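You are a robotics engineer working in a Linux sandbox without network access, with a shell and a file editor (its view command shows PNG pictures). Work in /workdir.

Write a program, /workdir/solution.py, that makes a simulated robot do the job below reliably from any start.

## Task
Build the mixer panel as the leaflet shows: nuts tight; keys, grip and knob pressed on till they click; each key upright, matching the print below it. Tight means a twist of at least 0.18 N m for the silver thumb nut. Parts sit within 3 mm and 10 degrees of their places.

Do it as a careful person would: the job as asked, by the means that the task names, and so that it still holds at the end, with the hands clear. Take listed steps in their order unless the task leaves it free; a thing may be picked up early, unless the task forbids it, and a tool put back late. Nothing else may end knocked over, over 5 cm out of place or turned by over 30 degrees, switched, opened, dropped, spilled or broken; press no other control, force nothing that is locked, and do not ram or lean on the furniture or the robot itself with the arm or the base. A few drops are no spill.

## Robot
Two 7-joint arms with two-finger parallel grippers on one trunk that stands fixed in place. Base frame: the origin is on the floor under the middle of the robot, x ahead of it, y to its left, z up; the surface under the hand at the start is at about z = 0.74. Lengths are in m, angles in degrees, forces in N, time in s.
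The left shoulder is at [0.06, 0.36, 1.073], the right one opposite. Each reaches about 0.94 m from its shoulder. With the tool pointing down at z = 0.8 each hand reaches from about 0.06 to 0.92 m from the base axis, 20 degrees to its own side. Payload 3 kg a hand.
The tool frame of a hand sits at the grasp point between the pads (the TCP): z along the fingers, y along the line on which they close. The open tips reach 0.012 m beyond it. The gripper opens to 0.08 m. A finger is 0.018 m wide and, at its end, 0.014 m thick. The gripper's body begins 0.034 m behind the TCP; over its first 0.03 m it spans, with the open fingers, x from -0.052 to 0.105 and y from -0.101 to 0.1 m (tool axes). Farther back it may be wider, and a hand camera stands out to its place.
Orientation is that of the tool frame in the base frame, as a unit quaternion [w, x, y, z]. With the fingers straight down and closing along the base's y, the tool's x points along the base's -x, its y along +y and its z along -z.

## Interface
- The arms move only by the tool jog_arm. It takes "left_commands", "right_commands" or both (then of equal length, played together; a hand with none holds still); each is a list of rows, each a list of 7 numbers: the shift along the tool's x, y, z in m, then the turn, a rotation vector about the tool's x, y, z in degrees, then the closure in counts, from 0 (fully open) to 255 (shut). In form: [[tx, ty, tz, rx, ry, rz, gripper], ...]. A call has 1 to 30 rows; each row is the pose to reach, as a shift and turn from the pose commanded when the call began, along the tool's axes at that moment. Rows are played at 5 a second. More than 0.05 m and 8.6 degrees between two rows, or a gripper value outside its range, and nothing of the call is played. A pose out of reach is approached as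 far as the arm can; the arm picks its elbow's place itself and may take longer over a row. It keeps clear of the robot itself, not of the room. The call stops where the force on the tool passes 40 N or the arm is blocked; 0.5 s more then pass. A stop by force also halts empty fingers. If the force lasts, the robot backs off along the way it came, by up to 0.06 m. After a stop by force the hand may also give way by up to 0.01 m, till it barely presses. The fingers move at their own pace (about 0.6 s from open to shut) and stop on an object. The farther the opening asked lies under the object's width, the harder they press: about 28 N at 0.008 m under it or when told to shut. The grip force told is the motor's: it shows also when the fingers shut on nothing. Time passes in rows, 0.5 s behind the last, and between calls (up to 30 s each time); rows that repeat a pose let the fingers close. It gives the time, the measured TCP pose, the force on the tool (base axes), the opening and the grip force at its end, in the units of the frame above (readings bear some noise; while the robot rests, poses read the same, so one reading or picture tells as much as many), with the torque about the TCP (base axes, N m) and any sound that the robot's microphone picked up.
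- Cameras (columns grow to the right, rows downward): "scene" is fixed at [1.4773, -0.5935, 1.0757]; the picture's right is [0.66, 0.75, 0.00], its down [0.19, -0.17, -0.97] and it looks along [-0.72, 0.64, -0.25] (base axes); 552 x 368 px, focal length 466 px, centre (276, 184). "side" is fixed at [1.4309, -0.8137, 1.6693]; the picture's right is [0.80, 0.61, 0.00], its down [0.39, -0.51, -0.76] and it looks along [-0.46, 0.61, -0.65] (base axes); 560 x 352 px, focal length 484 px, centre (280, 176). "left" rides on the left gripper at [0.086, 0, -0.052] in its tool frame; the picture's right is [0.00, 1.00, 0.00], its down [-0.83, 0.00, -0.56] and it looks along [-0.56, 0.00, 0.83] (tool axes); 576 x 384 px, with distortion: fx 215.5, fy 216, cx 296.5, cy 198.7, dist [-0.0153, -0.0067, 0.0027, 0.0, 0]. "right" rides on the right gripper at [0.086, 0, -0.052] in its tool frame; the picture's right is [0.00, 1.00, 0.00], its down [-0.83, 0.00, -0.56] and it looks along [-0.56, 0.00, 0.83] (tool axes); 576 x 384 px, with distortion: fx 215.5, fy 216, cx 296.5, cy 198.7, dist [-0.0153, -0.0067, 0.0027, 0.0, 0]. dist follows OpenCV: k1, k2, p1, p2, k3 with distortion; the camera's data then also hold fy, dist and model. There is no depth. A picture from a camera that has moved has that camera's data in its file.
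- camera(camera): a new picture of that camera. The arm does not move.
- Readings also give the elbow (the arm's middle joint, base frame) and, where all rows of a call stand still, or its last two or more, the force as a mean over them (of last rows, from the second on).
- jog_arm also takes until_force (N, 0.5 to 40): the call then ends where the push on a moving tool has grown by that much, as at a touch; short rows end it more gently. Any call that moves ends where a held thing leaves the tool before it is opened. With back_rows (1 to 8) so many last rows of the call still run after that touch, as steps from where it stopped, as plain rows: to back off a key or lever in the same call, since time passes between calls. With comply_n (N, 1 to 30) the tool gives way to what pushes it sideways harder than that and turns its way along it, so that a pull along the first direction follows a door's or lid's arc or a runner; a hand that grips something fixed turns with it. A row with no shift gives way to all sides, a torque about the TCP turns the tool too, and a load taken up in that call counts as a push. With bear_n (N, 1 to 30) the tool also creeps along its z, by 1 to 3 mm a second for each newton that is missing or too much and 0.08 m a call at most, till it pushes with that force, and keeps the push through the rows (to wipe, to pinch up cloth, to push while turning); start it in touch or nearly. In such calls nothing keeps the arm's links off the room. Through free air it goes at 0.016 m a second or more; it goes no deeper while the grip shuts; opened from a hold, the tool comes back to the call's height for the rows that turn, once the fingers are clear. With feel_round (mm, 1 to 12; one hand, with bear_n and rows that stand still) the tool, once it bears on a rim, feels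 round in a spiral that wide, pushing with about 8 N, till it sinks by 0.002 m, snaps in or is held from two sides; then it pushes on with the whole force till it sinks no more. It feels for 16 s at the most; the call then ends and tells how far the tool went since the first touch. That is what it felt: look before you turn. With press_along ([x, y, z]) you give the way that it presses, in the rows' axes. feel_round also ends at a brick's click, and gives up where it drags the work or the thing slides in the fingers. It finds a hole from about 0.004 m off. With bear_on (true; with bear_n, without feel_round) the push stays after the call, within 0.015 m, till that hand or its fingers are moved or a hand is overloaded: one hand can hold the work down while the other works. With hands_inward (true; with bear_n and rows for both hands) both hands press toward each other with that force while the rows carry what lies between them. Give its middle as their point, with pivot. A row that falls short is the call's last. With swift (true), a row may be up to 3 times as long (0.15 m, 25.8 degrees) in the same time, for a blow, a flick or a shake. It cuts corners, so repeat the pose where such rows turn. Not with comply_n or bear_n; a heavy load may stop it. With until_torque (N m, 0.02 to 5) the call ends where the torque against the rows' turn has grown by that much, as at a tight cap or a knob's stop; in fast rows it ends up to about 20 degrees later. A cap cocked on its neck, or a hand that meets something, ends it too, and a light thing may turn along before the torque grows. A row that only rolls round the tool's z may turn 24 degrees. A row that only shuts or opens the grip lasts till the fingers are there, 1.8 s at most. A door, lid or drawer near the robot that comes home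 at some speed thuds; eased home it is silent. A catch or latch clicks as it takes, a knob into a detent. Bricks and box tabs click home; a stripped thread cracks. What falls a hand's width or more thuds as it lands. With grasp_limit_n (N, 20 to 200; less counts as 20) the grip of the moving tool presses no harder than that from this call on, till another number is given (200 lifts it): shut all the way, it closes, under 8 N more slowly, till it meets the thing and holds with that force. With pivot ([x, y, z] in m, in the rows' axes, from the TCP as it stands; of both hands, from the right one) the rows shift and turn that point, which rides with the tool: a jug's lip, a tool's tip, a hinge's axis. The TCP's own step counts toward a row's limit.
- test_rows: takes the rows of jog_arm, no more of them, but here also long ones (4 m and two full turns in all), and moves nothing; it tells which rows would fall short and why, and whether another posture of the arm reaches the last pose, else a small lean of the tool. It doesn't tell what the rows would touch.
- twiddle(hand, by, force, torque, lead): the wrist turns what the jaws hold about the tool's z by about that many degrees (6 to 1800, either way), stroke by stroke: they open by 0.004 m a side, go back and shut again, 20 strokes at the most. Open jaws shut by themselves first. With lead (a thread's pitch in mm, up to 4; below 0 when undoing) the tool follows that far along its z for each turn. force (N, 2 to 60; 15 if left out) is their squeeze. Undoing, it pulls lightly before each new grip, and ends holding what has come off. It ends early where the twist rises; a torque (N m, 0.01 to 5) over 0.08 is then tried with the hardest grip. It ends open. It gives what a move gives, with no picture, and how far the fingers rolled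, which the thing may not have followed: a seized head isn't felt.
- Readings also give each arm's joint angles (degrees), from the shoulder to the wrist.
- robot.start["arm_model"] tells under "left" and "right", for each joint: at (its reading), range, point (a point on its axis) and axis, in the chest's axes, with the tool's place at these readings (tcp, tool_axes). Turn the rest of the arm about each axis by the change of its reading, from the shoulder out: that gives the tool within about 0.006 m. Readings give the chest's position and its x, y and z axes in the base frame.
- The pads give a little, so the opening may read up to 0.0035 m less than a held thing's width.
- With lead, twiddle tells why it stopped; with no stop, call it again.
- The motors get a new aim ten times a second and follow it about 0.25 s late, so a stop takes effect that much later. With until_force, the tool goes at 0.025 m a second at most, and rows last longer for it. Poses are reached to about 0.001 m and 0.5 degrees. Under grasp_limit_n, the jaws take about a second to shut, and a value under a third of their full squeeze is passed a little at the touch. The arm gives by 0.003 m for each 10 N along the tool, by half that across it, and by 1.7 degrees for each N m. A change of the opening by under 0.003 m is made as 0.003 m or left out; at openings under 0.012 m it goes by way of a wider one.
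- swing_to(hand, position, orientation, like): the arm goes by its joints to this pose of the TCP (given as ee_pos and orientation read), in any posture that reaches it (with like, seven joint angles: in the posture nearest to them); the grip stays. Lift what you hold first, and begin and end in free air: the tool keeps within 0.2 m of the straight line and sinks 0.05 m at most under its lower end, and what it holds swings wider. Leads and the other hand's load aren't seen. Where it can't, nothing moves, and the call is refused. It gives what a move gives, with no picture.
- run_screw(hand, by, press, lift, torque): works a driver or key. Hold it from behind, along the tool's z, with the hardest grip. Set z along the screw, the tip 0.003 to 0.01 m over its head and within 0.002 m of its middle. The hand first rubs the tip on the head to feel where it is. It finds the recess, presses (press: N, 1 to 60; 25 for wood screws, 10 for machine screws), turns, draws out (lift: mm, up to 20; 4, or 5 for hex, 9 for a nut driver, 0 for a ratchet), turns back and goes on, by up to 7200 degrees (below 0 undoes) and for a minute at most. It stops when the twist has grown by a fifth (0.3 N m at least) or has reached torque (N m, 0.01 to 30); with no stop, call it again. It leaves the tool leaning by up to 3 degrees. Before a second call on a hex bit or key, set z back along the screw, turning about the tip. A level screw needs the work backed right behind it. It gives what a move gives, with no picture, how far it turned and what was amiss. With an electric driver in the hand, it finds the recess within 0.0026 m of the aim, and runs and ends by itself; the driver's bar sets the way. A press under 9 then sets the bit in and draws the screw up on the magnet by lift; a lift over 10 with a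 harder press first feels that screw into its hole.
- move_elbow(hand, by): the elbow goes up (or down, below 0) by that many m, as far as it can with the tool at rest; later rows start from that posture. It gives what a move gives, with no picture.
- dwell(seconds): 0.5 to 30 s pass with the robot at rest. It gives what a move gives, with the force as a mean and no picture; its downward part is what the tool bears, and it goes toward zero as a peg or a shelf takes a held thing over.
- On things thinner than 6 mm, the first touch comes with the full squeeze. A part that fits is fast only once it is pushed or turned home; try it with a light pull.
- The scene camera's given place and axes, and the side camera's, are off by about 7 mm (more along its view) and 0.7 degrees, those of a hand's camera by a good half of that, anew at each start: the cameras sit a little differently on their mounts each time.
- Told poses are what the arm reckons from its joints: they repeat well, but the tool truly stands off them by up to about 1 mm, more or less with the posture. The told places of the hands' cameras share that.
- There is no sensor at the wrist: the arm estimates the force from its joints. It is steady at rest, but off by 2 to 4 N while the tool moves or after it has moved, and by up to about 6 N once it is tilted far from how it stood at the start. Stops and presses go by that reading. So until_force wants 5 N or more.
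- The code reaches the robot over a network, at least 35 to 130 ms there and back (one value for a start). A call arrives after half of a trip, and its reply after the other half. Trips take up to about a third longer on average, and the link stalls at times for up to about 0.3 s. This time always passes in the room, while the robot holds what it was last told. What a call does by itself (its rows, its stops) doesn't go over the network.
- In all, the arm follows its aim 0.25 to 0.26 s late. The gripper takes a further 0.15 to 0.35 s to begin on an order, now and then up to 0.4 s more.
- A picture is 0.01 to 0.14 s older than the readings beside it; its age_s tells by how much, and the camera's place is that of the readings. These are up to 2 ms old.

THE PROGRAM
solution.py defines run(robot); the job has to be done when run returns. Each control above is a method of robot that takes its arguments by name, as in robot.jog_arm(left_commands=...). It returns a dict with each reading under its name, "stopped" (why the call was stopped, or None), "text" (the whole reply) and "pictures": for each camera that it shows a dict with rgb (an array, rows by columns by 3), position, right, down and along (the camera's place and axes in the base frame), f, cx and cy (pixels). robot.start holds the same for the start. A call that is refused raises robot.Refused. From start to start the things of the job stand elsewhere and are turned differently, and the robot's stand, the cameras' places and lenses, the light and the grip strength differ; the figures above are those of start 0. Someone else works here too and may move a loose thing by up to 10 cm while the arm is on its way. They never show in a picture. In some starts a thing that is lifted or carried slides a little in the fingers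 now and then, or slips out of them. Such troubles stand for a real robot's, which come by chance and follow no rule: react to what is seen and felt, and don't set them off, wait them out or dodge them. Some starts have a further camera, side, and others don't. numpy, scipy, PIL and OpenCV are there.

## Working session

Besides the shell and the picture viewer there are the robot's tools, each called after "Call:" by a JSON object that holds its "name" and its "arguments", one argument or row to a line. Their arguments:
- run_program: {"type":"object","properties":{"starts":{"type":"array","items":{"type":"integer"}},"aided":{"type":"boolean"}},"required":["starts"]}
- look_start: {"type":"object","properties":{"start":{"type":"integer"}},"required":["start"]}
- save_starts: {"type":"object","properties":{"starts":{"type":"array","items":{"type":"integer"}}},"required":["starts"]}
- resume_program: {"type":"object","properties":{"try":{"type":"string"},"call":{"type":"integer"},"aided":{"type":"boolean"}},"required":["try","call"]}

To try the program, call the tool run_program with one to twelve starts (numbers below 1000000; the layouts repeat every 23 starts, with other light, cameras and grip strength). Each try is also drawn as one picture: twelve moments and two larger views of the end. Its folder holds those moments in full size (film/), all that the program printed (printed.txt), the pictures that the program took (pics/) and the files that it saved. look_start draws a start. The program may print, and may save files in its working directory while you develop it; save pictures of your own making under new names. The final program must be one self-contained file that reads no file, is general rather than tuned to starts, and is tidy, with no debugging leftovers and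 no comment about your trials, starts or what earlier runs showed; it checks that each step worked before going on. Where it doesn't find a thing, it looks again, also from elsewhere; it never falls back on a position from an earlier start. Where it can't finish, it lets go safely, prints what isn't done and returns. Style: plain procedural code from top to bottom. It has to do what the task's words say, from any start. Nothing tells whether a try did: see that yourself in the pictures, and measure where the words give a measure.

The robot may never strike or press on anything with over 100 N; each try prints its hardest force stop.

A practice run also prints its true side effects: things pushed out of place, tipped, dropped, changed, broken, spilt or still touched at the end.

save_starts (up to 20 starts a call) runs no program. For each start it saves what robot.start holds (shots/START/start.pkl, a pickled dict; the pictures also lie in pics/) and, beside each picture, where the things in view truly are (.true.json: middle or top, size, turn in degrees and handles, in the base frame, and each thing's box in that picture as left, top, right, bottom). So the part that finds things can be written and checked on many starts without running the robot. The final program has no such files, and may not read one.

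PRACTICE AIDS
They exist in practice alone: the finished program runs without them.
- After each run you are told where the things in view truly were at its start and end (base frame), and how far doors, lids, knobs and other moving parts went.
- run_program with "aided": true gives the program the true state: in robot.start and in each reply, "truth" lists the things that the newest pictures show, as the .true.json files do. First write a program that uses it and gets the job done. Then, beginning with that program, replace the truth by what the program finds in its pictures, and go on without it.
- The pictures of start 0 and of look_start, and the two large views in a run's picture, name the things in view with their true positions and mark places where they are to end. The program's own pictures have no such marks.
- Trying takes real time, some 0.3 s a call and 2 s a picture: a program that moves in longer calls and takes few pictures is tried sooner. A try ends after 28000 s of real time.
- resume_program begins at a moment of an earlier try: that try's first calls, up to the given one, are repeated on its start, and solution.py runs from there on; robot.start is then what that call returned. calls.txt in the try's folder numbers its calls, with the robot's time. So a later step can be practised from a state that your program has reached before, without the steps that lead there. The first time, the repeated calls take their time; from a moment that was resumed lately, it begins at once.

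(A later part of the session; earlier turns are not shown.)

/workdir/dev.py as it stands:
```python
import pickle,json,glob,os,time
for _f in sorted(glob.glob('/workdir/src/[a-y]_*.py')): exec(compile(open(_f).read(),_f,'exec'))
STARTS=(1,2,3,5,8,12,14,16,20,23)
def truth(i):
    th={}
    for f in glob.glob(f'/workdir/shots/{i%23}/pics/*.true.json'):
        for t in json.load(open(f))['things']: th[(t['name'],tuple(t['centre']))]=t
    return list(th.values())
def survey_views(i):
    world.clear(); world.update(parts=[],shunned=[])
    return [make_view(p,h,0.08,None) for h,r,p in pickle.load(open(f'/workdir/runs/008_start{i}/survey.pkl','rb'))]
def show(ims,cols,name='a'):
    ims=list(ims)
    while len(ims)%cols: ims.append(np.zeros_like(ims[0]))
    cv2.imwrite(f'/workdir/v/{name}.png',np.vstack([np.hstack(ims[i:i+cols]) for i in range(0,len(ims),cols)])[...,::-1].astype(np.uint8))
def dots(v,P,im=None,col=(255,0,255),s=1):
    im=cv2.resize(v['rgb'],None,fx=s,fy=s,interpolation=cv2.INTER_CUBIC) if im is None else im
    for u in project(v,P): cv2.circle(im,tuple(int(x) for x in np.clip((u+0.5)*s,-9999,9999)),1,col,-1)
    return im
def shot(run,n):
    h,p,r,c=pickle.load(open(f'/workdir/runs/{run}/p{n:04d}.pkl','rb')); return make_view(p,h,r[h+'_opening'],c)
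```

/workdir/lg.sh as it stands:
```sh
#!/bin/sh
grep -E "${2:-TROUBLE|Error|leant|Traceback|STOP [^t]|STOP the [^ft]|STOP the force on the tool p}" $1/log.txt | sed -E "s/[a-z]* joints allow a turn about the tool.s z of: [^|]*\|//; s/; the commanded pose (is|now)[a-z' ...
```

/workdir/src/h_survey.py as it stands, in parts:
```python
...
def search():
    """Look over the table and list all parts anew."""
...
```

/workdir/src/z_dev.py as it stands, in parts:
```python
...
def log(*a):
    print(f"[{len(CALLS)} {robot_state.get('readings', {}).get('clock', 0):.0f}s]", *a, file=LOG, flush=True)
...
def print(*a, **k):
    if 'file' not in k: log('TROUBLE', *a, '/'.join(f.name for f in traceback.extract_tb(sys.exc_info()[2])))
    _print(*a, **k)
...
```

```bash
cd /workdir; sed -n '/^\[250 /,$p' runs/020_start0/log.txt | grep -vE "^ +[a-z ]*joints" | cut -c1-420 | sed -E "s/[a-z]* joints allow a turn about the tool.s z of: [^|]*\|//g" | head -80
```

```text
[250 555s] jog_arm left 3 g/take/set_jaws  [649.3, 301.5, 759.1] F [0.1, 0.6, 0.1] o 0.0248 28.3  
[251 557s] jog_arm left 5 g/take/slide  [649.0, 301.4, 788.8] F [0.5, 1.0, -0.5] o 0.0248 27.6  
[251 559s] >> take ('nut', 'left', 11, np.float64(3.4), [-0.2, 0.1, -0.2, 4.1, 0.8, 4.4]) 11.0s
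[252 559s] jog_arm left 19 put_nut_on/bring_over/travel  [735.1, -124.0, 805.8] F [-3.5, -0.3, -0.5] o 0.0248 27.9  
[253 563s] jog_arm left 2 put_nut_on/bring_over/slide  [735.1, -124.0, 805.9] F [-3.5, -0.4, -0.5] o 0.0248 27.6  
[254 564s] jog_arm left 7 put_nut_on/g/lower {'until_force': 8} [735.6, -124.2, 799.8] F [-3.3, -0.4, -0.9] o 0.0248 28.6 STOP stopped in row 4 (left hand): the force on the tool changed by as much as was asked; the commanded pose now lies on the row's line, as far along as the tool got {'stopped in row 4 (left hand)': "the force on the tool changed by as much as was asked; the commanded pose now lies on the row's li
[254 566s] >> lower 11.7 3.2s
[255 566s] jog_arm left 8 screw_on/put_nut_on/bear_down {'bear_n': 8, 'press_along': [0.1926601832953135, 0.002537319406091164, 0.9812622563733138], 'feel_round': 3} [731.2, -124.6, 793.6] F [-2.6, -0.6, 1.4] o 0.0231 23.9 STOP stopped in row 8 (left hand): it sank and bears again, or is held from two sides; the commanded pose is now the measured one {'the left tool went since the first touch': [-0.0048, -0.0001, -0.
[256 570s] jog_arm left 3 put_nut_on/let_go/set_jaws  [731.2, -124.6, 793.7] F [-3.0, -0.1, 0.7] o 0.0323 0.1  
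[257 572s] jog_arm left 4 put_nut_on/let_go/slide  [730.8, -124.1, 827.7] F [-2.0, 0.7, 0.5] o 0.0323 0.2  
[258 573s] jog_arm left 21 screw_on/travel/travel  [500.0, 500.2, 1099.9] F [0.9, -0.4, 2.3] o 0.0323 0.0  
[259 578s] jog_arm right 16 attempt/screw_on/travel  [735.4, -124.4, 816.8] F [-0.2, -0.5, -0.9] o 0.038 0.0  
[260 582s] jog_arm right 7 attempt/screw_on/slide {'until_force': 14} [735.3, -124.8, 791.9] F [-0.7, -1.3, -0.7] o 0.038 0.0  
[261 584s] jog_arm right 2 screw_on/settle/slide  [735.8, -124.5, 793.1] F [-1.9, 0.5, 0.1] o 0.038 0.2  
[262 585s] twiddle right 0 run/attempt/attempt {'by': 1080, 'force': 15, 'torque': 0.25, 'lead': 1.0} [735.2, -126.3, 790.9] F [0.2, -1.1, 0.5] o 0.0363 0.1  {'fingers rolled': 960.0, 'strokes': 6}
       fingers rolled: 960.0 | strokes: 6
[263 648s] twiddle right 0 run/attempt/attempt {'by': 1080, 'force': 15, 'torque': 0.25, 'lead': 1.0} [734.4, -127.3, 789.1] F [-0.4, 0.0, 2.0] o 0.0373 0.0  {'fingers rolled': 900.0, 'strokes': 6}
       fingers rolled: 900.0 | strokes: 6
[264 709s] twiddle right 0 run/attempt/attempt {'by': 1080, 'force': 15, 'torque': 0.25, 'lead': 1.0} [734.5, -126.1, 788.2] F [-0.8, -0.1, -0.2] o 0.0366 0.1 STOP the twist at the wrist rose to the torque asked for {'fingers rolled': 300.0, 'strokes': 4}
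       fingers rolled: 300.0 | strokes: 4 | stopped: the twist at the wrist rose to the torque asked for
[265 745s] jog_arm right 5 attempt/screw_on/slide  [734.6, -125.7, 828.1] F [-1.2, -1.0, -0.6] o 0.0366 0.1  
[265 747s] DONE screw_on ((-0.128, -0.058),)
[265 747s] >> plan_strokes [] 0.0s
[266 747s] jog_arm right 16 look_from/travel/travel  [498.1, -499.0, 1100.2] F [-0.7, 1.1, 1.3] o 0.0366 0.1  
[267 751s] jog_arm left 17 inspect_panel/look_from/travel  [695.6, 4.9, 909.3] F [-1.5, 0.7, -0.2] o 0.0799 0.1  
[268 755s] camera left bring_over/inspect_panel/look_from/look
[268 755s] >> measure_panel [688.7, 8.5, 740.0] y85.8 t0.0 0.0s
[269 755s] jog_arm left 12 inspect/look_from/travel  [809.6, 341.0, 812.5] F [-1.5, 0.3, -0.4] o 0.0799 0.1  
[270 759s] camera left take/inspect/look_from/look
[270 759s] >> measure_small ('nut', '[770.6, 340.4, 740.0] y4.3 t0.0') 0.1s
[271 759s] jog_arm left 3 g/take/travel  [770.5, 340.0, 788.8] F [-0.1, 1.6, 0.5] o 0.0459 0.1  
[272 760s] jog_arm left 8 g/take/slide {'until_force': 14} [770.8, 340.2, 758.7] F [-1.7, 0.5, 0.2] o 0.0459 0.2  
[273 763s] jog_arm left 3 g/take/set_jaws  [770.8, 340.2, 758.8] F [-1.7, 0.2, 0.3] o 0.0248 28.5  
[274 764s] jog_arm left 5 g/take/slide  [770.9, 340.5, 789.0] F [-0.5, -0.4, 0.4] o 0.0248 27.8  
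[274 766s] >> take ('nut', 'left', 0, np.float64(0.8), [-0.2, 0.2, 0.2, 0.0, 0.0, 2.6]) 10.7s
[275 766s] jog_arm left 18 put_nut_on/bring_over/travel  [621.5, -114.9, 806.1] F [-2.5, -0.5, 0.2] o 0.0248 28.2  
[276 770s] jog_arm left 2 put_nut_on/bring_over/slide  [621.6, -114.8, 806.2] F [-2.3, -0.6, 0.7] o 0.0248 28.3  
[277 772s] jog_arm left 2 bring_over/settle/slide  [621.7, -115.1, 804.8] F [-2.5, -0.6, 0.5] o 0.0248 28.0  
[278 773s] jog_arm left 2 bring_over/settle/slide  [621.4, -115.6, 806.2] F [-3.1, -0.5, 1.1] o 0.0248 27.5  
[279 774s] jog_arm left 7 put_nut_on/g/lower {'until_force': 8} [621.3, -115.6, 799.6] F [-2.5, 0.6, 1.2] o 0.0248 28.2 STOP stopped in row 3 (left hand): the force on the tool changed by as much as was asked; the commanded pose now lies on the row's line, as far along as the tool got {'stopped in row 3 (left hand)': "the force on the tool changed by as much as was asked; the commanded pose now lies on the row's line
[279 775s] >> lower 11.8 2.1s
[280 775s] jog_arm left 8 screw_on/put_nut_on/bear_down {'bear_n': 8, 'press_along': [-0.004409740190975519, -0.0007312935704109835, 0.9999900096506779], 'feel_round': 3} [619.5, -116.5, 792.8] F [-2.1, 1.1, 2.1] o 0.0248 28.4 STOP stopped in row 8 (left hand): it sank and bears again, or is held from two sides; the commanded pose is now the measured one {'the left tool went since the first touch': [-0.0022, -0.0005,
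[281 780s] jog_arm left 3 put_nut_on/let_go/set_jaws  [619.5, -116.5, 792.8] F [-2.3, 1.5, 1.2] o 0.0317 0.0  
[282 781s] jog_arm left 4 put_nut_on/let_go/slide  [619.4, -116.5, 828.2] F [-1.4, 1.2, 1.5] o 0.0317 0.0  
[283 783s] jog_arm left 2 attempt/screw_on/travel  [621.6, -115.0, 818.0] F [-0.9, 0.1, 2.3] o 0.0376 0.0  
[284 784s] jog_arm left 7 attempt/screw_on/slide {'until_force': 14} [621.8, -115.2, 793.1] F [-2.0, -0.3, 0.8] o 0.0376 0.1  
[285 786s] twiddle left 0 run/attempt/attempt {'by': 1080, 'force': 15, 'torque': 0.25, 'lead': 1.0} [619.5, -116.4, 787.9] F [-1.7, 0.9, 0.6] o 0.0383 0.1  {'fingers rolled': 1080.0, 'strokes': 7}
       fingers rolled: 1080.0 | strokes: 7
[286 851s] twiddle left 0 run/attempt/attempt {'by': 1080, 'force': 15, 'torque': 0.25, 'lead': 1.0} [619.5, -116.7, 784.0] F [-0.2, -0.1, 1.5] o 0.0373 0.0  {'fingers rolled': 930.0, 'strokes': 6}
       fingers rolled: 930.0 | strokes: 6
[287 912s] jog_arm left 5 attempt/screw_on/slide  [619.4, -116.6, 824.1] F [-1.3, -0.5, 0.5] o 0.0373 0.1  
[287 913s] TROUBLE the nut does not come tight attempt/screw_on
[287 913s] TROUBLE the left hand finds no clear way attempt/g/search/overview/travel
[287 913s] TROUBLE the left hand finds no clear way attempt/g/search/overview/travel
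[287 913s] TROUBLE the left hand finds no clear way attempt/g/search/overview/travel
[287 913s] TROUBLE the left hand finds no clear way attempt/g/search/overview/travel
[287 913s] TROUBLE the left hand finds no clear way attempt/g/search/overview/travel
[287 913s] TROUBLE giving up. Not done: tightening nut 2, tightening nut 3, tightening nut 4, pressing on a red part, pressing on a red part, pressing on a red part, pressing on a red part, pressing on a green part, pressing on a green part, pressing on a green part, pressing on a green part, pressing on a yellow part, pressing on a white part, pressing on a knob part, pressing on a grip part. run/attempt/attempt
[287 913s] TROUBLE the left hand finds no clear way run/travel
[288 913s] jog_arm right 2 run/run/travel  [499.9, -500.1, 1100.2] F [1.1, -1.5, 1.1] o 0.0366 0.0  
```

```bash
cd /workdir; cat > seg.sh <<'E'
#!/bin/sh
# seg.sh run from to [width]: log lines of calls from..to
awk -v a=$2 -v b=$3 '/^\[/{n=substr($1,2)+0} n>=a && n<=b && /^\[/' runs/$1/log.txt | sed -E "s/; the commanded pose (is|now)[a-z',' ]*//g; s/ \{'(stop|the r|the l|finger|sound).*//; s/\{'the (left|right) tool went since the first touch': (\[[^]]*\]).*/went \2/; s/\{'stopped.*//; s/'press_along': [^]]*\]//; s/stopped in row ([0-9]+) \([a-z]* hand\)/r\1/; s/the force on the tool changed by as much as was asked/touch/; s/_attempt\///; s/attempt\///g; s/\/g\//\//g; s/jog_arm //; s/np.float64//g" | cut -c1-${4:-200}
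E
chmod +x seg.sh; grep -n TROUBLE runs/020_start13/log.txt | cut -c1-150 | head -3; grep -n TROUBLE runs/020_start15/log.txt | cut -c1-150| head -3; grep -E "plan_strokes|measure_panel|measure_large" runs/020_start13/log.txt | cut -c1-250; cat src/f_arm.py | sed -n 60,156p
```

```text
69:[57 118s] TROUBLE a knob part is not where it was attempt/place_chassis/bring_chassis/set_aside/carry_to_table/g/take/inspect/g/measure_small
224:[155 332s] TROUBLE something is in the way at the chassis' stud attempt/place_chassis/bring_chassis
267:[182 394s] TROUBLE something is in the way at the chassis' stud attempt/place_chassis/bring_chassis
104:[80 168s] TROUBLE the left hand was stopped on its way: stopped in row 4 (left hand): the held thing left the tool; the commanded pose is now the 
278:[185 408s] TROUBLE something is in the way at the chassis' stud attempt/place_chassis/bring_chassis
306:[202 458s] TROUBLE something is in the way at the chassis' stud attempt/place_chassis/bring_chassis
[50 100s] >> measure_large ('chassis', '[783.3, 170.9, 740.0] y18.0 t0.0') 2.7s
[50 100s] >> measure_panel [783.3, 170.9, 740.0] y18.0 t0.0 2.7s
[52 105s] >> plan_strokes [(45, 6, '[663.8, 176.6, 740.0] y-159.7 t0.0')] 3.1s
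[70 148s] >> measure_large ('chassis', '[783.3, 171.0, 740.0] y-162.0 t0.0') 1.7s
[70 148s] >> measure_panel [783.3, 171.0, 740.0] y-162.0 t0.0 1.7s
[70 148s] >> plan_strokes [(46, 3, '[727.8, 163.2, 740.0] y-156.8 t0.0'), (8, 6, '[667.2, 174.0, 740.0] y-132.1 t0.0')] 2.3s
[105 222s] >> measure_large ('chassis', '[783.9, 170.2, 740.0] y-162.0 t0.0') 4.2s
[105 222s] >> measure_panel [783.9, 170.2, 740.0] y-162.0 t0.0 4.2s
[113 238s] >> measure_large ('chassis', '[733.2, 166.0, 740.0] y-154.3 t0.0') 1.3s
[113 238s] >> measure_panel [733.2, 166.0, 740.0] y-154.3 t0.0 1.3s
[113 238s] >> plan_strokes [(8, 5, '[683.2, 175.3, 740.0] y-133.6 t0.0')] 0.5s
[133 286s] >> measure_large ('chassis', '[733.5, 166.4, 740.0] y-154.3 t0.0') 3.5s
[133 286s] >> measure_panel [733.5, 166.4, 740.0] y-154.3 t0.0 3.5s
[141 302s] >> measure_large ('chassis', '[723.4, 174.8, 740.0] y-148.7 t0.0') 1.3s
[141 302s] >> measure_panel [723.4, 174.8, 740.0] y-148.7 t0.0 1.3s
[141 302s] >> plan_strokes [(26, 3, '[669.7, 180.2, 740.0] y-142.4 t0.0')] 0.4s
[143 306s] >> measure_large ('chassis', '[723.4, 175.0, 740.0] y-148.6 t0.0') 1.7s
[143 306s] >> measure_panel [723.4, 175.0, 740.0] y-148.6 t0.0 1.7s
[151 322s] >> measure_large ('chassis', '[720.4, 176.5, 740.0] y-147.5 t0.0') 1.4s
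[151 322s] >> measure_panel [720.4, 176.5, 740.0] y-147.5 t0.0 1.4s
[151 322s] >> plan_strokes [(26, 3, '[667.1, 181.4, 740.0] y-141.0 t0.0')] 0.5s
[153 326s] >> measure_large ('chassis', '[720.5, 177.1, 740.0] y-147.6 t0.0') 1.4s
[153 326s] >> measure_panel [720.5, 177.1, 740.0] y-147.6 t0.0 1.4s
[168 359s] >> measure_large ('chassis', '[720.6, 177.0, 740.0] y-147.5 t0.0') 3.9s
[168 359s] >> measure_panel [720.6, 177.0, 740.0] y-147.5 t0.0 3.9s
[168 359s] >> plan_strokes [(26, 3, '[667.4, 181.9, 740.0] y-141.0 t0.0')] 3.5s
[170 364s] >> measure_large ('chassis', '[720.6, 177.1, 740.0] y-147.5 t0.0') 2.4s
[170 364s] >> measure_panel [720.6, 177.1, 740.0] y-147.5 t0.0 2.4s
[178 380s] >> measure_large ('chassis', '[717.1, 178.5, 740.0] y-146.4 t0.0') 1.6s
[178 380s] >> measure_panel [717.1, 178.5, 740.0] y-146.4 t0.0 1.6s
[178 380s] >> plan_strokes [(26, 3, '[664.3, 183.0, 740.0] y-139.7 t0.0')] 0.5s
[180 388s] >> measure_large ('chassis', '[716.8, 178.5, 740.0] y-146.4 t0.0') 1.3s
[180 388s] >> measure_panel [716.8, 178.5, 740.0] y-146.4 t0.0 1.3s
[195 423s] >> measure_large ('chassis', '[717.3, 179.0, 740.0] y-146.5 t0.0') 2.5s
[195 423s] >> measure_panel [717.3, 179.0, 740.0] y-146.5 t0.0 2.5s
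[195 423s] >> plan_strokes [(26, 3, '[664.5, 183.5, 740.0] y-139.8 t0.0')] 1.4s
[198 433s] >> measure_large ('chassis', '[717.0, 178.6, 740.0] y-146.4 t0.0') 3.1s
[198 433s] >> measure_panel [717.0, 178.6, 740.0] y-146.4 t0.0 3.1s
[213 468s] >> measure_large ('chassis', '[717.5, 178.9, 740.0] y-146.5 t0.0') 1.8s
[213 468s] >> measure_panel [717.5, 178.9, 740.0] y-146.5 t0.0 1.8s
[213 468s] >> plan_strokes [(26, 3, '[664.7, 183.4, 740.0] y-139.8 t0.0')] 1.4s
[215 476s] >> measure_large ('chassis', '[716.9, 178.4, 740.0] y-146.4 t0.0') 1.2s
[215 476s] >> measure_panel [716.9, 178.4, 740.0] y-146.4 t0.0 1.2s
[230 510s] >> measure_large ('chassis', '[717.7, 179.0, 740.0] y-146.5 t0.0') 1.1s
[230 510s] >> measure_panel [717.7, 179.0, 740.0] y-146.5 t0.0 1.1s
[230 510s] >> plan_strokes [(26, 3, '[664.9, 183.4, 740.0] y-139.7 t0.0')] 1.2s
[232 519s] >> measure_large ('chassis', '[716.9, 178.5, 740.0] y-146.4 t0.0') 1.1s
[232 519s] >> measure_panel [716.9, 178.5, 740.0] y-146.4 t0.0 1.1s
        return None
    elbow = wrist - fore * (np.cos(bend) * line - np.sin(bend) * above)
    strain = (max(0.0, span - 0.66) / 0.04) ** 2 + (max(0.0, abs(roll + 45) - 110) / 35) ** 2 + (twist / 50) ** 2
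    limbs = np.vstack([hub + 0.075 * SIXTHS * fingers, wrist - FOREARM * SIXTHS * forearm, wrist - 0.035 * hinge, elbow,
                       wrist - 0.2 * SIXTHS * forearm + (0.08 - 0.04 * SIXTHS ** 2) * hinge,
                       0.3 * shoulder + 0.7 * elbow + 0.03 * UP])
    return {"elbow": elbow, "limbs": limbs, "roll": roll, "strain": strain}


def lattice(low, high, step):
    """Points all over the faces of a box."""
    axes = [np.linspace(a, b, max(2, int(np.ceil((b - a) / step)) + 1)) for a, b in zip(low, high)]
    points = np.stack(np.meshgrid(*axes), -1).reshape(-1, 3)
    return points[((points == low) | (points == high)).any(1)]


FINGER = np.vstack([lattice((-0.009, 0.0, -0.008), (0.009, 0.014, 0.012), 0.007),
                    lattice((-0.01, 0.005, -0.022), (0.01, 0.021, -0.016), 0.01),
                    lattice((-0.011, 0.003, -0.034), (0.011, 0.028, -0.028), 0.013)])
PALM = np.vstack([lattice((-0.032, -0.101, -0.1), (0.032, 0.101, -0.035), 0.022),
                  lattice((-0.052, -0.045, -0.085), (-0.034, 0.045, -0.044), 0.015),
                  lattice((0.045, -0.035, -0.075), (0.105, 0.035, -0.036), 0.018)])


def fingers_at(opening):
    finger = FINGER + [0, opening / 2, 0]
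    return np.vstack([finger, finger * [1, -1, 1]])


def clearance(hand, pose, opening, boxes, load=None):
    """How far hand, arm and load stay from the table and the boxes, 0.05 at the most; -1 out of reach."""
    arm = posture(hand, pose)
    if arm is None:
        return -1.0
    groups = [apply(pose, fingers_at(opening)), apply(pose, PALM)]
    least = min(group[:, 2].min() - TABLE for group in groups)
    if load is not None:
        groups.append(apply(pose, load))
    least = min(least, arm["limbs"][:, 2].min() - TABLE - LIMB_RADIUS, least_distance(arm["limbs"], boxes, LIMB_RADIUS))
    return min([least] + [least_distance(group, boxes) for group in groups])


def unwound(hand, pose):
    """The tool's yaw, counted through the turns that the wrist allows."""
    direction = bearing(hand, pose[:3, 3] - 0.1 * pose[:3, 2])
    return direction + SIDE[hand] * (wrap(SIDE[hand] * (yaw_of(pose) - direction) + 45) - 45)


def between(hand, first, second):
    """Poses from one to the other, a row apart."""
    swing = unwound(hand, second) - unwound(hand, first)
    rest = cv2.Rodrigues(first[:3, :3].T @ turn("z", -swing) @ second[:3, :3])[0]
    shift = second[:3, 3] - first[:3, 3]
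    count = int(max(np.linalg.norm(shift) / 0.036, np.hypot(swing, np.degrees(np.linalg.norm(rest))) / 8.2)) + 1
    return [pose_of(first[:3, 3] + share * shift, turn("z", share * swing) @ first[:3, :3] @ cv2.Rodrigues(share * rest)[0])
            for share in np.arange(1, count + 1) / count]


def route(hand, start, goal, opening, boxes, load=None):
    """A clear way for the tool, as poses a row apart; None if there is none."""
    ends = [(pose, clearance(hand, pose, opening, boxes, load)) for pose in (start, goal)]
    verdicts = {}

    def passable(first, second):
        key = first.tobytes() + second.tobytes()
        if key not in verdicts:
            leg = between(hand, first, second)
            samples = [pose for before, after in zip([first] + leg, leg)
                       for pose in (after, pose_of((before + after)[:3, 3] / 2, after[:3, :3]))]
            verdicts[key] = all(clearance(hand, pose, opening, boxes, load) >= least_room(pose)
                                for pose in samples[len(leg)::3] + samples)
        return verdicts[key]

    def least_room(pose):
        """Close to a tight end and right above it, the way may be as tight as that end."""
        return min([0.013] + [room - 0.002 + 0.12 * np.linalg.norm((pose - end)[:2, 3]) + 0.0001 * gap(pose, end)[1]
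                              for end, room in ends if room > -1 or gap(pose, end)[0] < 0.04])

    def exits(end):
        inward = unit((shoulder_of(hand) - end[:3, 3]) * [1, 1, 0])
        ways = [[end]]
        for rise in (0.0, 0.025, 0.05, 0.09, 0.15, 0.24, 0.34):
            if end[2, 3] + rise < 1.2:
                first = [end] + [raised(end, min(rise, 0.05))] * bool(rise and end[2, 3] < TABLE + 0.12)
                ways += [first + [shifted(end, rise * UP + back * inward)] for back in (0.0, 0.06, 0.14, -0.09)
                         if rise or back > 0]
                if rise in (0.05, 0.15, 0.34) and tilt_of(end) > 8:
                    ways += [first + [tool_pose(end[:3, 3] + rise * UP + back * inward, yaw_of(end))] for back in (0.0, 0.14)]
        return [way for way in ways if len(way) == 1 or posture(hand, way[-1])]

    def length(stops):
        return sum(np.linalg.norm((a - b)[:3, 3]) + 0.01 for a, b in zip(stops, stops[1:]))
    for stops in sorted((out + back[::-1] for out in exits(start) for back in exits(goal)), key=length):
        legs = [leg for leg in zip(stops, stops[1:]) if not np.allclose(*leg, atol=1e-5)]
        if all(passable(*leg) for leg in sorted(legs, key=lambda leg: gap(*leg)[0] + gap(*leg)[1])):
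            return [pose for leg in legs for pose in between(hand, *leg) + [leg[1]]]
    return None
```

```bash
cd /workdir; ./seg.sh 020_start13 133 180 170; echo; ./seg.sh 020_start15 168 186 170
```

```text
[133 286s] camera left bring_chassis/inspect_panel/look_from/look
[133 286s] >> measure_large ('chassis', '[733.5, 166.4, 740.0] y-154.3 t0.0') 3.5s
[133 286s] >> measure_panel [733.5, 166.4, 740.0] y-154.3 t0.0 3.5s
[134 286s] left 5 place_chassis/bring_chassis/travel  [823.9, 273.7, 807.0] F [0.3, -0.9, 0.9] o 0.0239 0.0  
[135 290s] left 10 bring_chassis/lower {'until_force': 12} [823.8, 273.6, 779.0] F [-2.2, -0.9, 4.4] o 0.0236 0.0  
[135 292s] >> lower 1.0 2.2s
[136 292s] left 3 place_chassis/bring_chassis/set_jaws  [823.9, 273.5, 779.0] F [0.2, -0.8, 3.6] o 0.0125 0.1  
[137 294s] left 16 place_chassis/bring_chassis  [726.5, 308.7, 777.0] F [1.4, -1.9, -1.1] o 0.0125 0.1  
[138 297s] left 3 place_chassis/bring_chassis/set_jaws  [726.6, 308.7, 777.2] F [1.3, -1.9, -1.1] o 0.0236 0.1  
[139 299s] left 3 place_chassis/bring_chassis/slide  [726.4, 309.3, 813.3] F [-0.3, 0.0, -0.4] o 0.0236 0.0  
[140 300s] left 5 inspect_panel/look_from/travel  [709.0, 219.1, 873.4] F [0.9, 2.2, 1.9] o 0.0802 0.1  
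[141 302s] camera left bring_chassis/inspect_panel/look_from/look
[141 302s] >> measure_large ('chassis', '[723.4, 174.8, 740.0] y-148.7 t0.0') 1.3s
[141 302s] >> measure_panel [723.4, 174.8, 740.0] y-148.7 t0.0 1.3s
[141 302s] >> plan_strokes [(26, 3, '[669.7, 180.2, 740.0] y-142.4 t0.0')] 0.4s
[142 302s] left 5 inspect_panel/look_from/travel  [729.6, 179.2, 883.2] F [0.6, 0.1, -0.4] o 0.0802 0.0  
[143 306s] camera left bring_chassis/inspect_panel/look_from/look
[143 306s] >> measure_large ('chassis', '[723.4, 175.0, 740.0] y-148.6 t0.0') 1.7s
[143 306s] >> measure_panel [723.4, 175.0, 740.0] y-148.6 t0.0 1.7s
[144 306s] left 6 place_chassis/bring_chassis/travel  [861.5, 190.9, 807.8] F [-0.9, -0.1, -1.0] o 0.0239 0.1  
[145 309s] left 10 bring_chassis/lower {'until_force': 12} [862.5, 190.7, 780.8] F [-0.1, 0.3, 5.5] o 0.0236 0.1  
[145 312s] >> lower 3.0 2.4s
[146 312s] left 3 place_chassis/bring_chassis/set_jaws  [862.4, 190.1, 780.7] F [1.1, -2.9, 3.0] o 0.0129 0.1  
[147 314s] left 11 place_chassis/bring_chassis  [802.6, 212.9, 777.4] F [0.5, 0.5, -1.3] o 0.0125 0.0  
[148 316s] left 3 place_chassis/bring_chassis/set_jaws  [802.6, 212.9, 777.4] F [0.7, 0.6, -1.2] o 0.0236 0.2  
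[149 318s] left 3 place_chassis/bring_chassis/slide  [802.3, 212.7, 811.6] F [1.2, 0.6, -0.2] o 0.0236 0.1  
[150 319s] left 7 inspect_panel/look_from/travel  [720.9, 180.1, 873.6] F [2.7, -0.2, -0.4] o 0.0802 0.0  
[151 322s] camera left bring_chassis/inspect_panel/look_from/look
[151 322s] >> measure_large ('chassis', '[720.4, 176.5, 740.0] y-147.5 t0.0') 1.4s
[151 322s] >> measure_panel [720.4, 176.5, 740.0] y-147.5 t0.0 1.4s
[151 322s] >> plan_strokes [(26, 3, '[667.1, 181.4, 740.0] y-141.0 t0.0')] 0.5s
[152 322s] left 7 inspect_panel/look_from/travel  [725.8, 180.7, 882.1] F [0.2, 0.7, 0.3] o 0.0802 0.0  
[153 326s] camera left bring_chassis/inspect_panel/look_from/look
[153 326s] >> measure_large ('chassis', '[720.5, 177.1, 740.0] y-147.6 t0.0') 1.4s
[153 326s] >> measure_panel [720.5, 177.1, 740.0] y-147.6 t0.0 1.4s
[154 326s] left 6 place_chassis/bring_chassis/travel  [858.3, 195.6, 806.5] F [0.4, 0.3, -1.0] o 0.0243 0.0  
[155 329s] left 10 bring_chassis/lower {'until_force': 12} [859.1, 195.2, 781.0] F [-1.7, 1.8, 3.5] o 0.0243 0.0  
[155 332s] >> lower 3.2 2.3s
[155 332s] TROUBLE something is in the way at the chassis' stud place_chassis/bring_chassis
[156 332s] left 6 free_hand/slide  [858.7, 195.6, 816.9] F [0.1, 0.3, 0.4] o 0.0243 0.1  
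[157 334s] left 10 search/overview/travel  [738.9, 219.7, 1116.7] F [0.5, 0.8, -0.3] o 0.0802 0.0  
[158 336s] camera left g/search/overview/look
[159 336s] left 8 search/overview/travel  [518.4, 329.8, 1116.8] F [0.1, -0.4, 0.7] o 0.0802 0.1  
[160 339s] camera left g/search/overview/look
[161 339s] left 6 overview/travel/travel  [498.3, 500.2, 1096.5] F [0.6, -0.1, -0.6] o 0.0802 0.1  
[162 341s] right 12 search/overview/travel  [739.4, -219.7, 1119.5] F [-1.0, -1.0, 3.4] o 0.0794 0.1  
[163 344s] camera right g/search/overview/look
[164 344s] right 8 search/overview/travel  [519.9, -329.7, 1119.6] F [-1.6, -0.8, 1.1] o 0.0794 0.1  
[165 347s] camera right g/search/overview/look
[165 347s] >> search green green green green grip knob nut nut nut nut nut red red red red yellow 26.9s
[166 347s] right 6 look_from/travel/travel  [499.8, -500.5, 1100.1] F [-1.2, -0.1, 3.0] o 0.0794 0.1  
[167 356s] left 14 inspect_panel/look_from/travel  [726.7, 179.5, 878.6] F [-0.8, 0.1, -1.4] o 0.0802 0.0  
[168 359s] camera left place_chassis/inspect_panel/look_from/look
[168 359s] >> measure_large ('chassis', '[720.6, 177.0, 740.0] y-147.5 t0.0') 3.9s
[168 359s] >> measure_panel [720.6, 177.0, 740.0] y-147.5 t0.0 3.9s
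[168 359s] >> plan_strokes [(26, 3, '[667.4, 181.9, 740.0] y-141.0 t0.0')] 3.5s
[169 359s] left 4 inspect_panel/look_from/travel  [725.9, 182.3, 878.8] F [0.8, -1.0, -0.2] o 0.0802 0.1  
[170 364s] camera left bring_chassis/inspect_panel/look_from/look
[170 364s] >> measure_large ('chassis', '[720.6, 177.1, 740.0] y-147.5 t0.0') 2.4s
[170 364s] >> measure_panel [720.6, 177.1, 740.0] y-147.5 t0.0 2.4s
[171 364s] left 6 place_chassis/bring_chassis/travel  [857.6, 196.6, 803.7] F [0.9, 0.6, -0.1] o 0.0243 0.1  
[172 368s] left 10 bring_chassis/lower {'until_force': 12} [858.9, 196.2, 780.7] F [-2.3, 0.0, 10.2] o 0.0239 0.1  
[172 370s] >> lower 2.9 2.5s
[173 370s] left 3 place_chassis/bring_chassis/set_jaws  [859.6, 194.8, 780.7] F [-0.9, -1.8, 7.4] o 0.0133 1.3  
[174 372s] left 11 place_chassis/bring_chassis  [799.2, 218.2, 773.9] F [1.8, -1.0, -1.4] o 0.0129 0.0  
[175 375s] left 3 place_chassis/bring_chassis/set_jaws  [799.2, 218.2, 773.9] F [1.8, -1.1, -1.5] o 0.0239 0.0  
[176 377s] left 3 place_chassis/bring_chassis/slide  [799.1, 218.3, 809.2] F [1.8, -0.1, 0.6] o 0.0239 0.0  
[177 378s] left 7 inspect_panel/look_from/travel  [718.3, 182.7, 870.0] F [0.1, 0.2, -0.2] o 0.0798 0.1  
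[178 380s] camera left bring_chassis/inspect_panel/look_from/look
[178 380s] >> measure_large ('chassis', '[717.1, 178.5, 740.0] y-146.4 t0.0') 1.6s
[178 380s] >> measure_panel [717.1, 178.5, 740.0] y-146.4 t0.0 1.6s
[178 380s] >> plan_strokes [(26, 3, '[664.3, 183.0, 740.0] y-139.7 t0.0')] 0.5s
[179 380s] left 21 inspect_panel/look_from/travel  [668.6, 161.1, 869.6] F [0.4, 1.0, -2.0] o 0.0798 0.0  
[180 388s] camera left bring_chassis/inspect_panel/look_from/look
[180 388s] >> measure_large ('chassis', '[716.8, 178.5, 740.0] y-146.4 t0.0') 1.3s
[180 388s] >> measure_panel [716.8, 178.5, 740.0] y-146.4 t0.0 1.3s

[168 362s] left 3 place_chassis/bring_chassis/slide  [769.1, 94.3, 811.0] F [0.1, -0.1, -0.6] o 0.0241 0.0 
[169 364s] left 5 inspect_panel/look_from/travel  [784.7, -22.2, 876.0] F [-0.8, 1.1, -0.5] o 0.0799 0.1 
[170 365s] camera left bring_chassis/inspect_panel/look_from/look
[170 365s] >> measure_large ('chassis', '[816.6, -25.9, 740.0] y135.1 t0.0') 1.7s
[170 365s] >> measure_panel [816.6, -25.9, 740.0] y135.1 t0.0 1.7s
[170 365s] >> plan_strokes [(27, 8, '[737.0, -20.3, 740.0] y101.7 t0.0'), (28, 3, '[704.3, -48.3, 740.0] y91.6 t0.0')] 1.4s
[170 365s] >> plan_strokes [(28, 3, '[790.3, -38.8, 740.0] y122.4 t0.0'), (27, 9, '[697.9, -54.9, 740.0] y85.4 t0.0')] 0.7s
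[170 365s] >> plan_strokes [(42, 1, '[808.2, -8.0, 740.0] y135.7 t0.0'), (28, 9, '[725.8, -64.5, 740.0] y99.7 t0.0')] 1.4s
[171 365s] left 6 inspect_panel/look_from/travel  [780.8, -38.2, 876.2] F [0.3, -1.7, -0.1] o 0.0799 0.1 
[172 372s] camera left bring_chassis/inspect_panel/look_from/look
[172 372s] >> measure_large ('chassis', '[816.4, -26.1, 740.0] y135.1 t0.0') 1.3s
[172 372s] >> measure_panel [816.4, -26.1, 740.0] y135.1 t0.0 1.3s
[173 372s] left 6 place_chassis/bring_chassis/travel  [765.8, 106.1, 806.1] F [0.1, -0.8, -0.5] o 0.0247 0.1 
[174 375s] left 10 bring_chassis/lower {'until_force': 12} [766.1, 105.8, 778.0] F [-0.7, 0.4, 5.3] o 0.0248 0.6 
[174 378s] >> lower 0.0 2.3s
[175 378s] left 3 place_chassis/bring_chassis/set_jaws  [766.2, 106.2, 778.0] F [-0.6, 0.8, 5.5] o 0.0131 1.0 
[176 379s] left 6 place_chassis/bring_chassis  [755.0, 120.5, 778.0] F [4.5, -10.2, 2.3] o 0.0149 5.5 
[177 382s] left 3 place_chassis/bring_chassis/set_jaws  [755.3, 119.8, 778.1] F [0.7, -0.8, 0.6] o 0.0241 0.1 
[178 384s] left 3 place_chassis/bring_chassis/slide  [755.0, 126.2, 811.3] F [-0.1, -0.5, -1.0] o 0.0241 0.1 
[179 385s] left 6 inspect_panel/look_from/travel  [772.6, -20.4, 876.2] F [0.1, -1.1, 0.5] o 0.0797 0.0 
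[180 387s] camera left bring_chassis/inspect_panel/look_from/look
[180 387s] >> measure_large ('chassis', '[810.9, -14.0, 740.0] y136.3 t0.0') 2.4s
[180 387s] >> measure_panel [810.9, -14.0, 740.0] y136.3 t0.0 2.4s
[180 387s] >> plan_strokes [(28, 3, '[784.4, -26.2, 740.0] y123.6 t0.0'), (27, 7, '[715.1, -32.9, 740.0] y94.3 t0.0')] 1.8s
[180 387s] >> plan_strokes [(29, 3, '[792.5, -44.6, 740.0] y124.6 t0.0'), (27, 9, '[701.1, -57.7, 740.0] y87.4 t0.0')] 1.0s
[180 387s] >> plan_strokes [(30, 2, '[805.9, -43.6, 740.0] y129.8 t0.0'), (27, 10, '[704.7, -52.6, 740.0] y88.5 t0.0')] 1.4s
[181 387s] left 19 look_from/travel/travel  [499.9, 499.8, 1100.3] F [0.3, -0.1, 0.0] o 0.0797 0.1 
[182 397s] right 23 inspect_panel/look_from/travel  [763.1, 3.6, 873.2] F [-0.5, -1.3, -1.0] o 0.0799 0.1 
[183 402s] camera right bring_chassis/inspect_panel/look_from/look
[183 402s] >> measure_large ('chassis', '[811.1, -15.0, 740.0] y136.2 t0.0') 1.3s
[183 402s] >> measure_panel [811.1, -15.0, 740.0] y136.2 t0.0 1.3s
[184 402s] right 7 place_chassis/bring_chassis/travel  [861.2, -145.5, 808.0] F [-2.3, 0.2, -0.5] o 0.0239 0.2 
[185 406s] right 10 bring_chassis/lower {'until_force': 12} [860.8, -145.0, 780.8] F [-2.8, -0.5, 4.7] o 0.0241 0.1 
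[185 408s] >> lower 3.6 2.4s
[185 408s] TROUBLE something is in the way at the chassis' stud place_chassis/bring_chassis
[186 408s] right 6 free_hand/slide  [860.9, -145.3, 817.8] F [-2.2, -1.0, -2.0] o 0.0239 0.0 
```

```bash
cd /workdir; cat > t15.py <<'E'
from dev import *
import re,glob,sys
for d in sorted(glob.glob('runs/020_*')):
    L=open(d+'/log.txt').read().splitlines()
    for i,l in enumerate(L):
        if 'bring_chassis/g/lower' in l:
            seg=L[i:i+22]
            low=next(x for x in seg if '>> lower' in x).split()[4]
            pos=lambda x:np.array(eval(re.search(r'\[[-\d.]+, [-\d.]+, [\d.]+\] F',x).group(0)[:-2]))
            F=lambda x:re.search(r'F (\[[^]]*\])',x).group(1)
            dr=[x for x in seg if re.search(r'/bring_chassis  \[',x)]
            b=[x for x in L[:i] if 'measure_panel [' in x][-1]; a=[x for x in L[i:] if 'measure_panel [' in x][0]
            pl=[x for x in L[:i] if 'plan_strokes' in x][-1]
            pp=lambda x:np.array(eval(re.search(r'\[[-\d.]+, [-\d.]+, 740.0\]',x).group(0)))
            print(d[-7:],l.split()[0],l.split()[3],pos(l),F(l),'low',low,'| pull',(pos(dr[0])-pos(l)).round() if dr else None,F(dr[0]) if dr else '','| plan',(pp(pl)-pp(b)).round()[:2],'got',(pp(a)-pp(b)).round()[:2])
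E
python3 t15.py; grep -n "WALL_TOP\b" src/*.py | head -4; sed -n 1,60p src/e_room.py
```

```text
_start0 [154 right [716.7 -12.1 778.1] [-1.6, 1.8, 1.0] low 0.1 | pull [-78. -65.  -0.] [-0.3, -0.5, 1.1] | plan [-58. -73.] got [-31. -31.]
_start0 [178 right [670.  -34.1 778.1] [0.8, -2.8, 1.4] low 0.1 | pull [-51. -85.   2.] [4.3, 9.2, 1.5] | plan [-51. -86.] got [-53. -76.]
start11 [72 left [585.2  19.1 778.5] [0.6, -0.5, 3.0] low 0.5 | pull [ 70. 122.  -0.] [-2.4, -7.2, 3.9] | plan [28. 65.] got [26. 63.]
start11 [108 right [601.5  35.5 778.5] [-1.4, 0.4, 3.1] low 0.5 | pull [-8. 14. -0.] [5.4, -5.9, 4.6] | plan [-10.   7.] got [-5.  6.]
start11 [145 left [651.9 149.  778.5] [-0.2, 0.5, 0.7] low 0.5 | pull [-91.  78.   1.] [6.3, -7.2, 0.1] | plan [-83.  86.] got [-75.  86.]
start11 [179 left [804.1 130.4 778.3] [0.6, 0.7, 4.0] low 0.3 | pull [-12.  17.   0.] [4.4, -5.7, 2.5] | plan [-10.   9.] got [-4.  8.]
start13 [107 left [644.4 185.4 778.9] [0.5, 0.9, 3.6] low 0.9 | pull [-57. -20.   0.] [8.8, 3.0, 1.0] | plan [-56.  -7.] got [-51.  -4.]
start13 [135 left [823.8 273.6 779. ] [-2.2, -0.9, 4.4] low 1.0 | pull [-97.  35.  -2.] [1.4, -1.9, -1.1] | plan [-50.   9.] got [-10.   8.]
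start13 [145 left [862.5 190.7 780.8] [-0.1, 0.3, 5.5] low 3.0 | pull [-60.  22.  -3.] [0.5, 0.5, -1.3] | plan [-54.   5.] got [-3.  2.]
start13 [155 left [859.1 195.2 781. ] [-1.7, 1.8, 3.5] low 3.2 | pull None  | plan [-53.   4.] got [ 0. -0.]
start13 [172 left [858.9 196.2 780.7] [-2.3, 0.0, 10.2] low 2.9 | pull [-60.  22.  -7.] [1.8, -1.0, -1.4] | plan [-53.   5.] got [-4.  1.]
start13 [182 left [854.5 200.2 781.4] [-0.8, 1.3, 9.4] low 3.7 | pull None  | plan [-52.   4.] got [0. 0.]
start13 [200 left [854.3 200.4 781.4] [-0.2, 0.1, 0.6] low 3.7 | pull None  | plan [-52.   5.] got [0. 0.]
start13 [217 left [854.2 200.  781.3] [-0.1, 0.2, 7.4] low 3.6 | pull None  | plan [-52.   5.] got [1. 1.]
src/c_large.py:14:WALL_TOP, LINER_TOP, STUD_TOP = 0.024, 0.0085, 0.041
src/c_large.py:18:    "chassis": [(0, 0, 0.1, 0.045, LINER_TOP)] + [(0, s * 0.073, 0.145, 0.002, WALL_TOP) for s in (-1, 1)]
src/c_large.py:19:    + [(s * 0.143, 0, 0.002, 0.075, WALL_TOP) for s in (-1, 1)] + [(*at, 0.004, 0.004, STUD_TOP) for at in STUDS],
src/h_survey.py:22:            top = WALL_TOP if part["kind"] == "chassis" else 0.003


# ---------------------------------------------------------------- what stands in the room

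def box_row(pose, block, margin, lean=0.0):
    """A box: x, y, cosine and sine of its yaw, half length, half width, top, the margin to keep, its front's lean."""
    x, y, z = apply(pose, [*block[:2], block[4]])
    return [x, y, *heading(yaw_of(pose))[:2], block[2], block[3], z + np.abs(pose[2, :2]) @ block[2:4], margin, lean]


def bounds_row(points, top, margin):
    (x, y), (length, width), yaw = cv2.minAreaRect(np.asarray(points, np.float32)[:, :2] * 1000)
    return [x / 1000, y / 1000, *heading(yaw)[:2], length / 2000, width / 2000, top, margin, 0.0]


def boxes_of(*lists):
    return np.array([row for rows in lists for row in rows]).reshape(-1, 9)


def fixture_rows():
    return [box_row(pose, (0, 0, *FIXTURES[colour][:3]), world.get("fixture margin", 0.005), FIXTURES[colour][3])
            for colour, pose in world.get("fixtures", [])]


def part_rows(part):
    if part["kind"] in BLOCKS:
        return [box_row(part["pose"], block, 0.001 if part["exact"] or part["fitted"] else 0.005) for block in BLOCKS[part["kind"]]]
    if part["exact"]:
        points = apply(part["pose"], np.vstack(PIECES[part["kind"]]))
        return [bounds_row(points, points[:, 2].max(), 0.001)]
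    half = 0.022 if part["kind"] == "grip" else 0.013
    return [box_row(flat_pose(*middle_of(part["kind"], part["pose"])[:2], 0), (0, 0, half, half, 0.02), 0.003)]


def obstacles(*ignored):
    """The boxes that stand for the fixtures and for all parts but these and those in a hand."""
    return boxes_of(fixture_rows(), *(part_rows(part) for part in world["parts"]
                                      if not part.get("held") and not any(part is other for other in ignored)))


def distances(points, boxes):
    """From each point to each box, less that box's margin."""
    x, y = points[:, :1] - boxes[:, 0], points[:, 1:2] - boxes[:, 1]
    ahead, setback = x * boxes[:, 2] + y * boxes[:, 3], boxes[:, 8] * (np.minimum(points[:, 2:3], boxes[:, 6]) - TABLE)
    beyond = np.stack([np.maximum((ahead + setback - boxes[:, 4]) / np.hypot(1, boxes[:, 8]), -ahead - boxes[:, 4]),
                       np.abs(y * boxes[:, 2] - x * boxes[:, 3]) - boxes[:, 5], points[:, 2:3] - boxes[:, 6]])
    return np.sqrt((beyond.clip(0) ** 2).sum(0)) + beyond.max(0).clip(None, 0) - boxes[:, 7]


def least_distance(points, boxes, radii=0.0):
    """The least distance between balls and boxes, 0.05 at the most."""
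    middle = (points.min(0) + points.max(0)) / 2
    reach = np.linalg.norm(points - middle, axis=1).max() + np.max(radii) + 0.05
    boxes = boxes[(distances(middle[None], boxes)[0] < reach) & (boxes[:, 6] > (points[:, 2] - radii).min() - 0.05)]
    return min(0.05, float((distances(points, boxes).min(1) - radii).min())) if len(boxes) else 0.05


def cell_values(cells, points):
    """Values of a map at these places."""
    rows = np.clip(((points[..., 0] - MAP_X[0, 0]) / CELL).round().astype(int), 0, cells.shape[0] - 1)Traceback (most recent call last):
  File "/workdir/t15.py", line 12, in <module>
    b=[x for x in L[:i] if 'measure_panel [' in x][-1]; a=[x for x in L[i:] if 'measure_panel [' in x][0]
                                                          ~~~~~~~~~~~~~~~~~~~~~~~~~~~~~~~~~~~~~~~~~~~~^^^
IndexError: list index out of range
```

```bash
cd /workdir; for s in 22 21 17; do echo == $s; ./seg.sh 020_start$s 0 9999 400 | grep -E "press_on/(g/)?(lower|bear_down)|does not click|take \('(red|green|yel|whi|kno|gri)" | awk '/>> take/{t=$0; next} /lower/{printf "\n%s\n   %s", t, $0; next} {printf "\n   %s", $0}' | sed -E "s/run\/|press_on\///g; s/\{'until_force': 8\}//; s/>> take//; s/it sank and bears again, or is held from two sides/sank/; s/'bear_n': 28, //" | cut -c1-170 | grep -B2 -A0 -E "does not click|feel_round" | grep -v "^--" | head -50; done
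```

```text
== 22
[304 1272s]  ('red 3', 'left', 0, (1.4), [-0.1, -0.3, 0.1, 1.9, 0.7, 3.6]) 19.3s
   [310 1278s] left 9 lower  [695.9, 50.5, 793.1] F [0.7, -1.3, -0.2] o 0.0175 34.1 STOP r6: touch
   [311 1280s] left 8 bear_down {, 'feel_round': 3} [695.0, 53.6, 786.4] F [0.8, 1.7, 0.3] o 0.0177 34.0 STOP r8: sankwent [-0.0006, 0.0031, -0.0067]
   [311 1285s] TROUBLE the red 3 does not click press_on
[327 1312s]  ('red 3', 'left', 0, (1.4), [-0.8, 0.5, 0.5, 4.8, 4.1, 7.6]) 14.1s
   [333 1318s] left 9 lower  [696.8, 51.3, 792.6] F [0.4, 1.1, -1.1] o 0.0175 34.1 STOP r5: touch
   [334 1320s] left 8 bear_down {, 'feel_round': 3} [695.7, 54.2, 786.4] F [0.7, 0.6, 0.6] o 0.0175 33.8 STOP r8: sankwent [-0.0012, 0.0033, -0.0066]
   [334 1325s] TROUBLE the red 3 does not click press_on
[361 1380s]  ('red 3', 'left', 0, (1.5), [-0.8, -0.2, 0.4, 3.7, 1.5, -0.6]) 18.5s
   [365 1384s] left 9 lower  [695.8, 51.7, 793.1] F [0.7, 1.1, -1.1] o 0.0175 34.0 STOP r6: touch
   [366 1386s] left 8 bear_down {, 'feel_round': 3} [694.6, 54.4, 786.4] F [0.0, 1.4, 0.1] o 0.0175 34.3 STOP r8: sankwent [-0.0011, 0.0025, -0.0066]
   [366 1390s] TROUBLE the red 3 does not click press_on
[380 1415s]  ('red 3', 'left', 0, (1.6), [0.2, -0.2, 0.2, 1.1, 2.6, 2.3]) 11.6s
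   [386 1421s] left 9 lower  [696.3, 50.1, 793.1] F [1.1, 0.9, 1.1] o 0.0175 33.9 STOP r5: touch
   [387 1423s] left 8 bear_down {, 'feel_round': 3} [695.0, 52.9, 786.5] F [-0.4, 0.7, -0.4] o 0.0175 34.1 STOP r8: sankwent [-0.0012, 0.0028, -0.0067]
   [387 1428s] TROUBLE the red 3 does not click press_on
[411 1480s]  ('red 3', 'left', 0, (1.5), [-0.1, 0.2, -0.0, -1.1, -2.6, -1.9]) 17.1s
   [416 1485s] left 9 lower  [695.9, 51.4, 791.5] F [-0.2, 0.7, 0.3] o 0.0175 33.6 STOP r6: touch
   [417 1487s] left 8 bear_down {, 'feel_round': 3} [695.4, 51.0, 785.5] F [1.1, 0.7, -0.6] o 0.0175 33.8 STOP r8: sankwent [-0.0003, -0.0004, -0.0006]
[493 1648s]  ('red 1', 'left', 0, (1.6), [0.0, 0.6, 0.0, 0.4, 2.8, -6.4]) 12.6s
   [499 1654s] left 9 lower  [699.5, -12.6, 791.6] F [1.6, -0.7, 0.3] o 0.0175 34.3 STOP r6: touch
   [500 1655s] left 8 bear_down {, 'feel_round': 3} [698.6, -11.5, 785.6] F [-1.1, 2.6, 3.5] o 0.0175 33.8 STOP r8: sankwent [-0.0008, 0.0008, -0.006]
[515 1681s]  ('green 4', 'left', 0, (2.6), [0.1, -0.1, -0.3, -2.6, 3.6, -3.2]) 20.6s
   [519 1685s] left 9 lower  [734.2, 84.3, 793.6] F [0.1, 0.6, 0.3] o 0.0175 34.6 STOP r6: touch
   [520 1687s] left 8 bear_down {, 'feel_round': 3} [733.4, 86.7, 787.1] F [3.2, -0.2, 1.2] o 0.0175 33.8 STOP r8: sankwent [-0.001, 0.0027, -0.0066]
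   [520 1692s] TROUBLE the green 4 does not click press_on
[627 1905s]  ('green 1', 'right', 0, (2.4), [0.0, 0.3, 0.4, 0.4, 2.8, 0.2]) 12.2s
   [633 1914s] right 9 lower  [739.2, -10.3, 791.3] F [-0.6, 3.4, 0.5] o 0.0175 34.2 STOP r5: touch
   [634 1915s] right 8 bear_down {, 'feel_round': 3} [738.9, -10.9, 784.8] F [-1.1, 2.3, 3.5] o 0.0175 33.6 STOP r8: sankwent [-0.0005, -0.0005, -0.0061]
== 21
   [529 1698s] right 9 lower  [658.4, -120.1, 787.3] F [-3.0, 2.4, 7.8] o 0.0175 23.7  
   [530 1701s] right 8 bear_down {} [659.3, -119.2, 786.2] F [-9.8, -0.6, 27.7] o 0.0176 23.0  
   [530 1703s] TROUBLE the yellow does not click press_on
[581 1802s]  ('white', 'right', 0, (2.1), [0.1, 0.1, 0.0, 6.8, -2.3, 3.0]) 15.8s
   [587 1810s] right 9 lower  [698.0, -117.9, 793.1] F [1.9, 0.3, 1.9] o 0.0175 23.2 STOP r4: touch
   [588 1812s] right 8 bear_down {, 'feel_round': 3} [698.0, -116.8, 786.5] F [-0.7, 0.4, 2.3] o 0.0175 23.0 STOP r8: sankwent [-0.0006, 0.0009, -0.0066]
   [588 1815s] TROUBLE the white does not click press_on
[687 2028s]  ('grip', 'right', 0, (1.0), [0.5, -0.4, -0.4, 0.8, -1.9, 1.6]) 16.6s
   [691 2032s] right 9 lower  [676.9, -75.1, 827.6] F [0.5, 0.8, -0.3] o 0.0436 23.2 STOP r3: touch
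   [692 2033s] right 8 bear_down {, 'feel_round': 3} [678.3, -74.3, 818.4] F [-0.8, 0.6, 2.7] o 0.0436 23.3 STOP r8: sankwent [0.0008, 0.0008, -0.0012]
== 17
[482 1612s]  ('green 3', 'right', 0, (3.0), [0.5, -0.3, 0.2, 0.0, 0.0, -3.5]) 15.5s
   [488 1618s] right 9 lower  [738.7, -51.7, 793.3] F [-1.0, 0.5, 0.7] o 0.0175 27.0 STOP r5: touch{'stops so far': '2, the hardest at 40 N', 'stopped in row 5 (right han
   [489 1620s] right 8 bear_down {, 'feel_round': 3} [738.8, -50.8, 786.5] F [1.0, -0.6, 0.5] o 0.0175 26.9 STOP r8: sankwent [-0.0003, 0.0005, -0.0068]
   [489 1623s] TROUBLE the green 3 does not click press_on
[537 1720s]  ('yellow', 'left', 0, (2.3), [0.5, 0.1, -0.6, -1.6, -5.8, -4.8]) 14.5s
   [543 1728s] left 9 lower  [729.9, 63.9, 791.9] F [-0.3, 1.4, 1.4] o 0.0175 26.7 STOP r6: touch{'stops so far': '2, the hardest at 40 N', 'stopped in row 6 (left hand)'
   [544 1730s] left 8 bear_down {, 'feel_round': 3} [727.9, 64.8, 786.1] F [-0.4, 0.9, 1.7] o 0.0175 27.3 STOP r8: sankwent [-0.0019, 0.0008, -0.0014]
```

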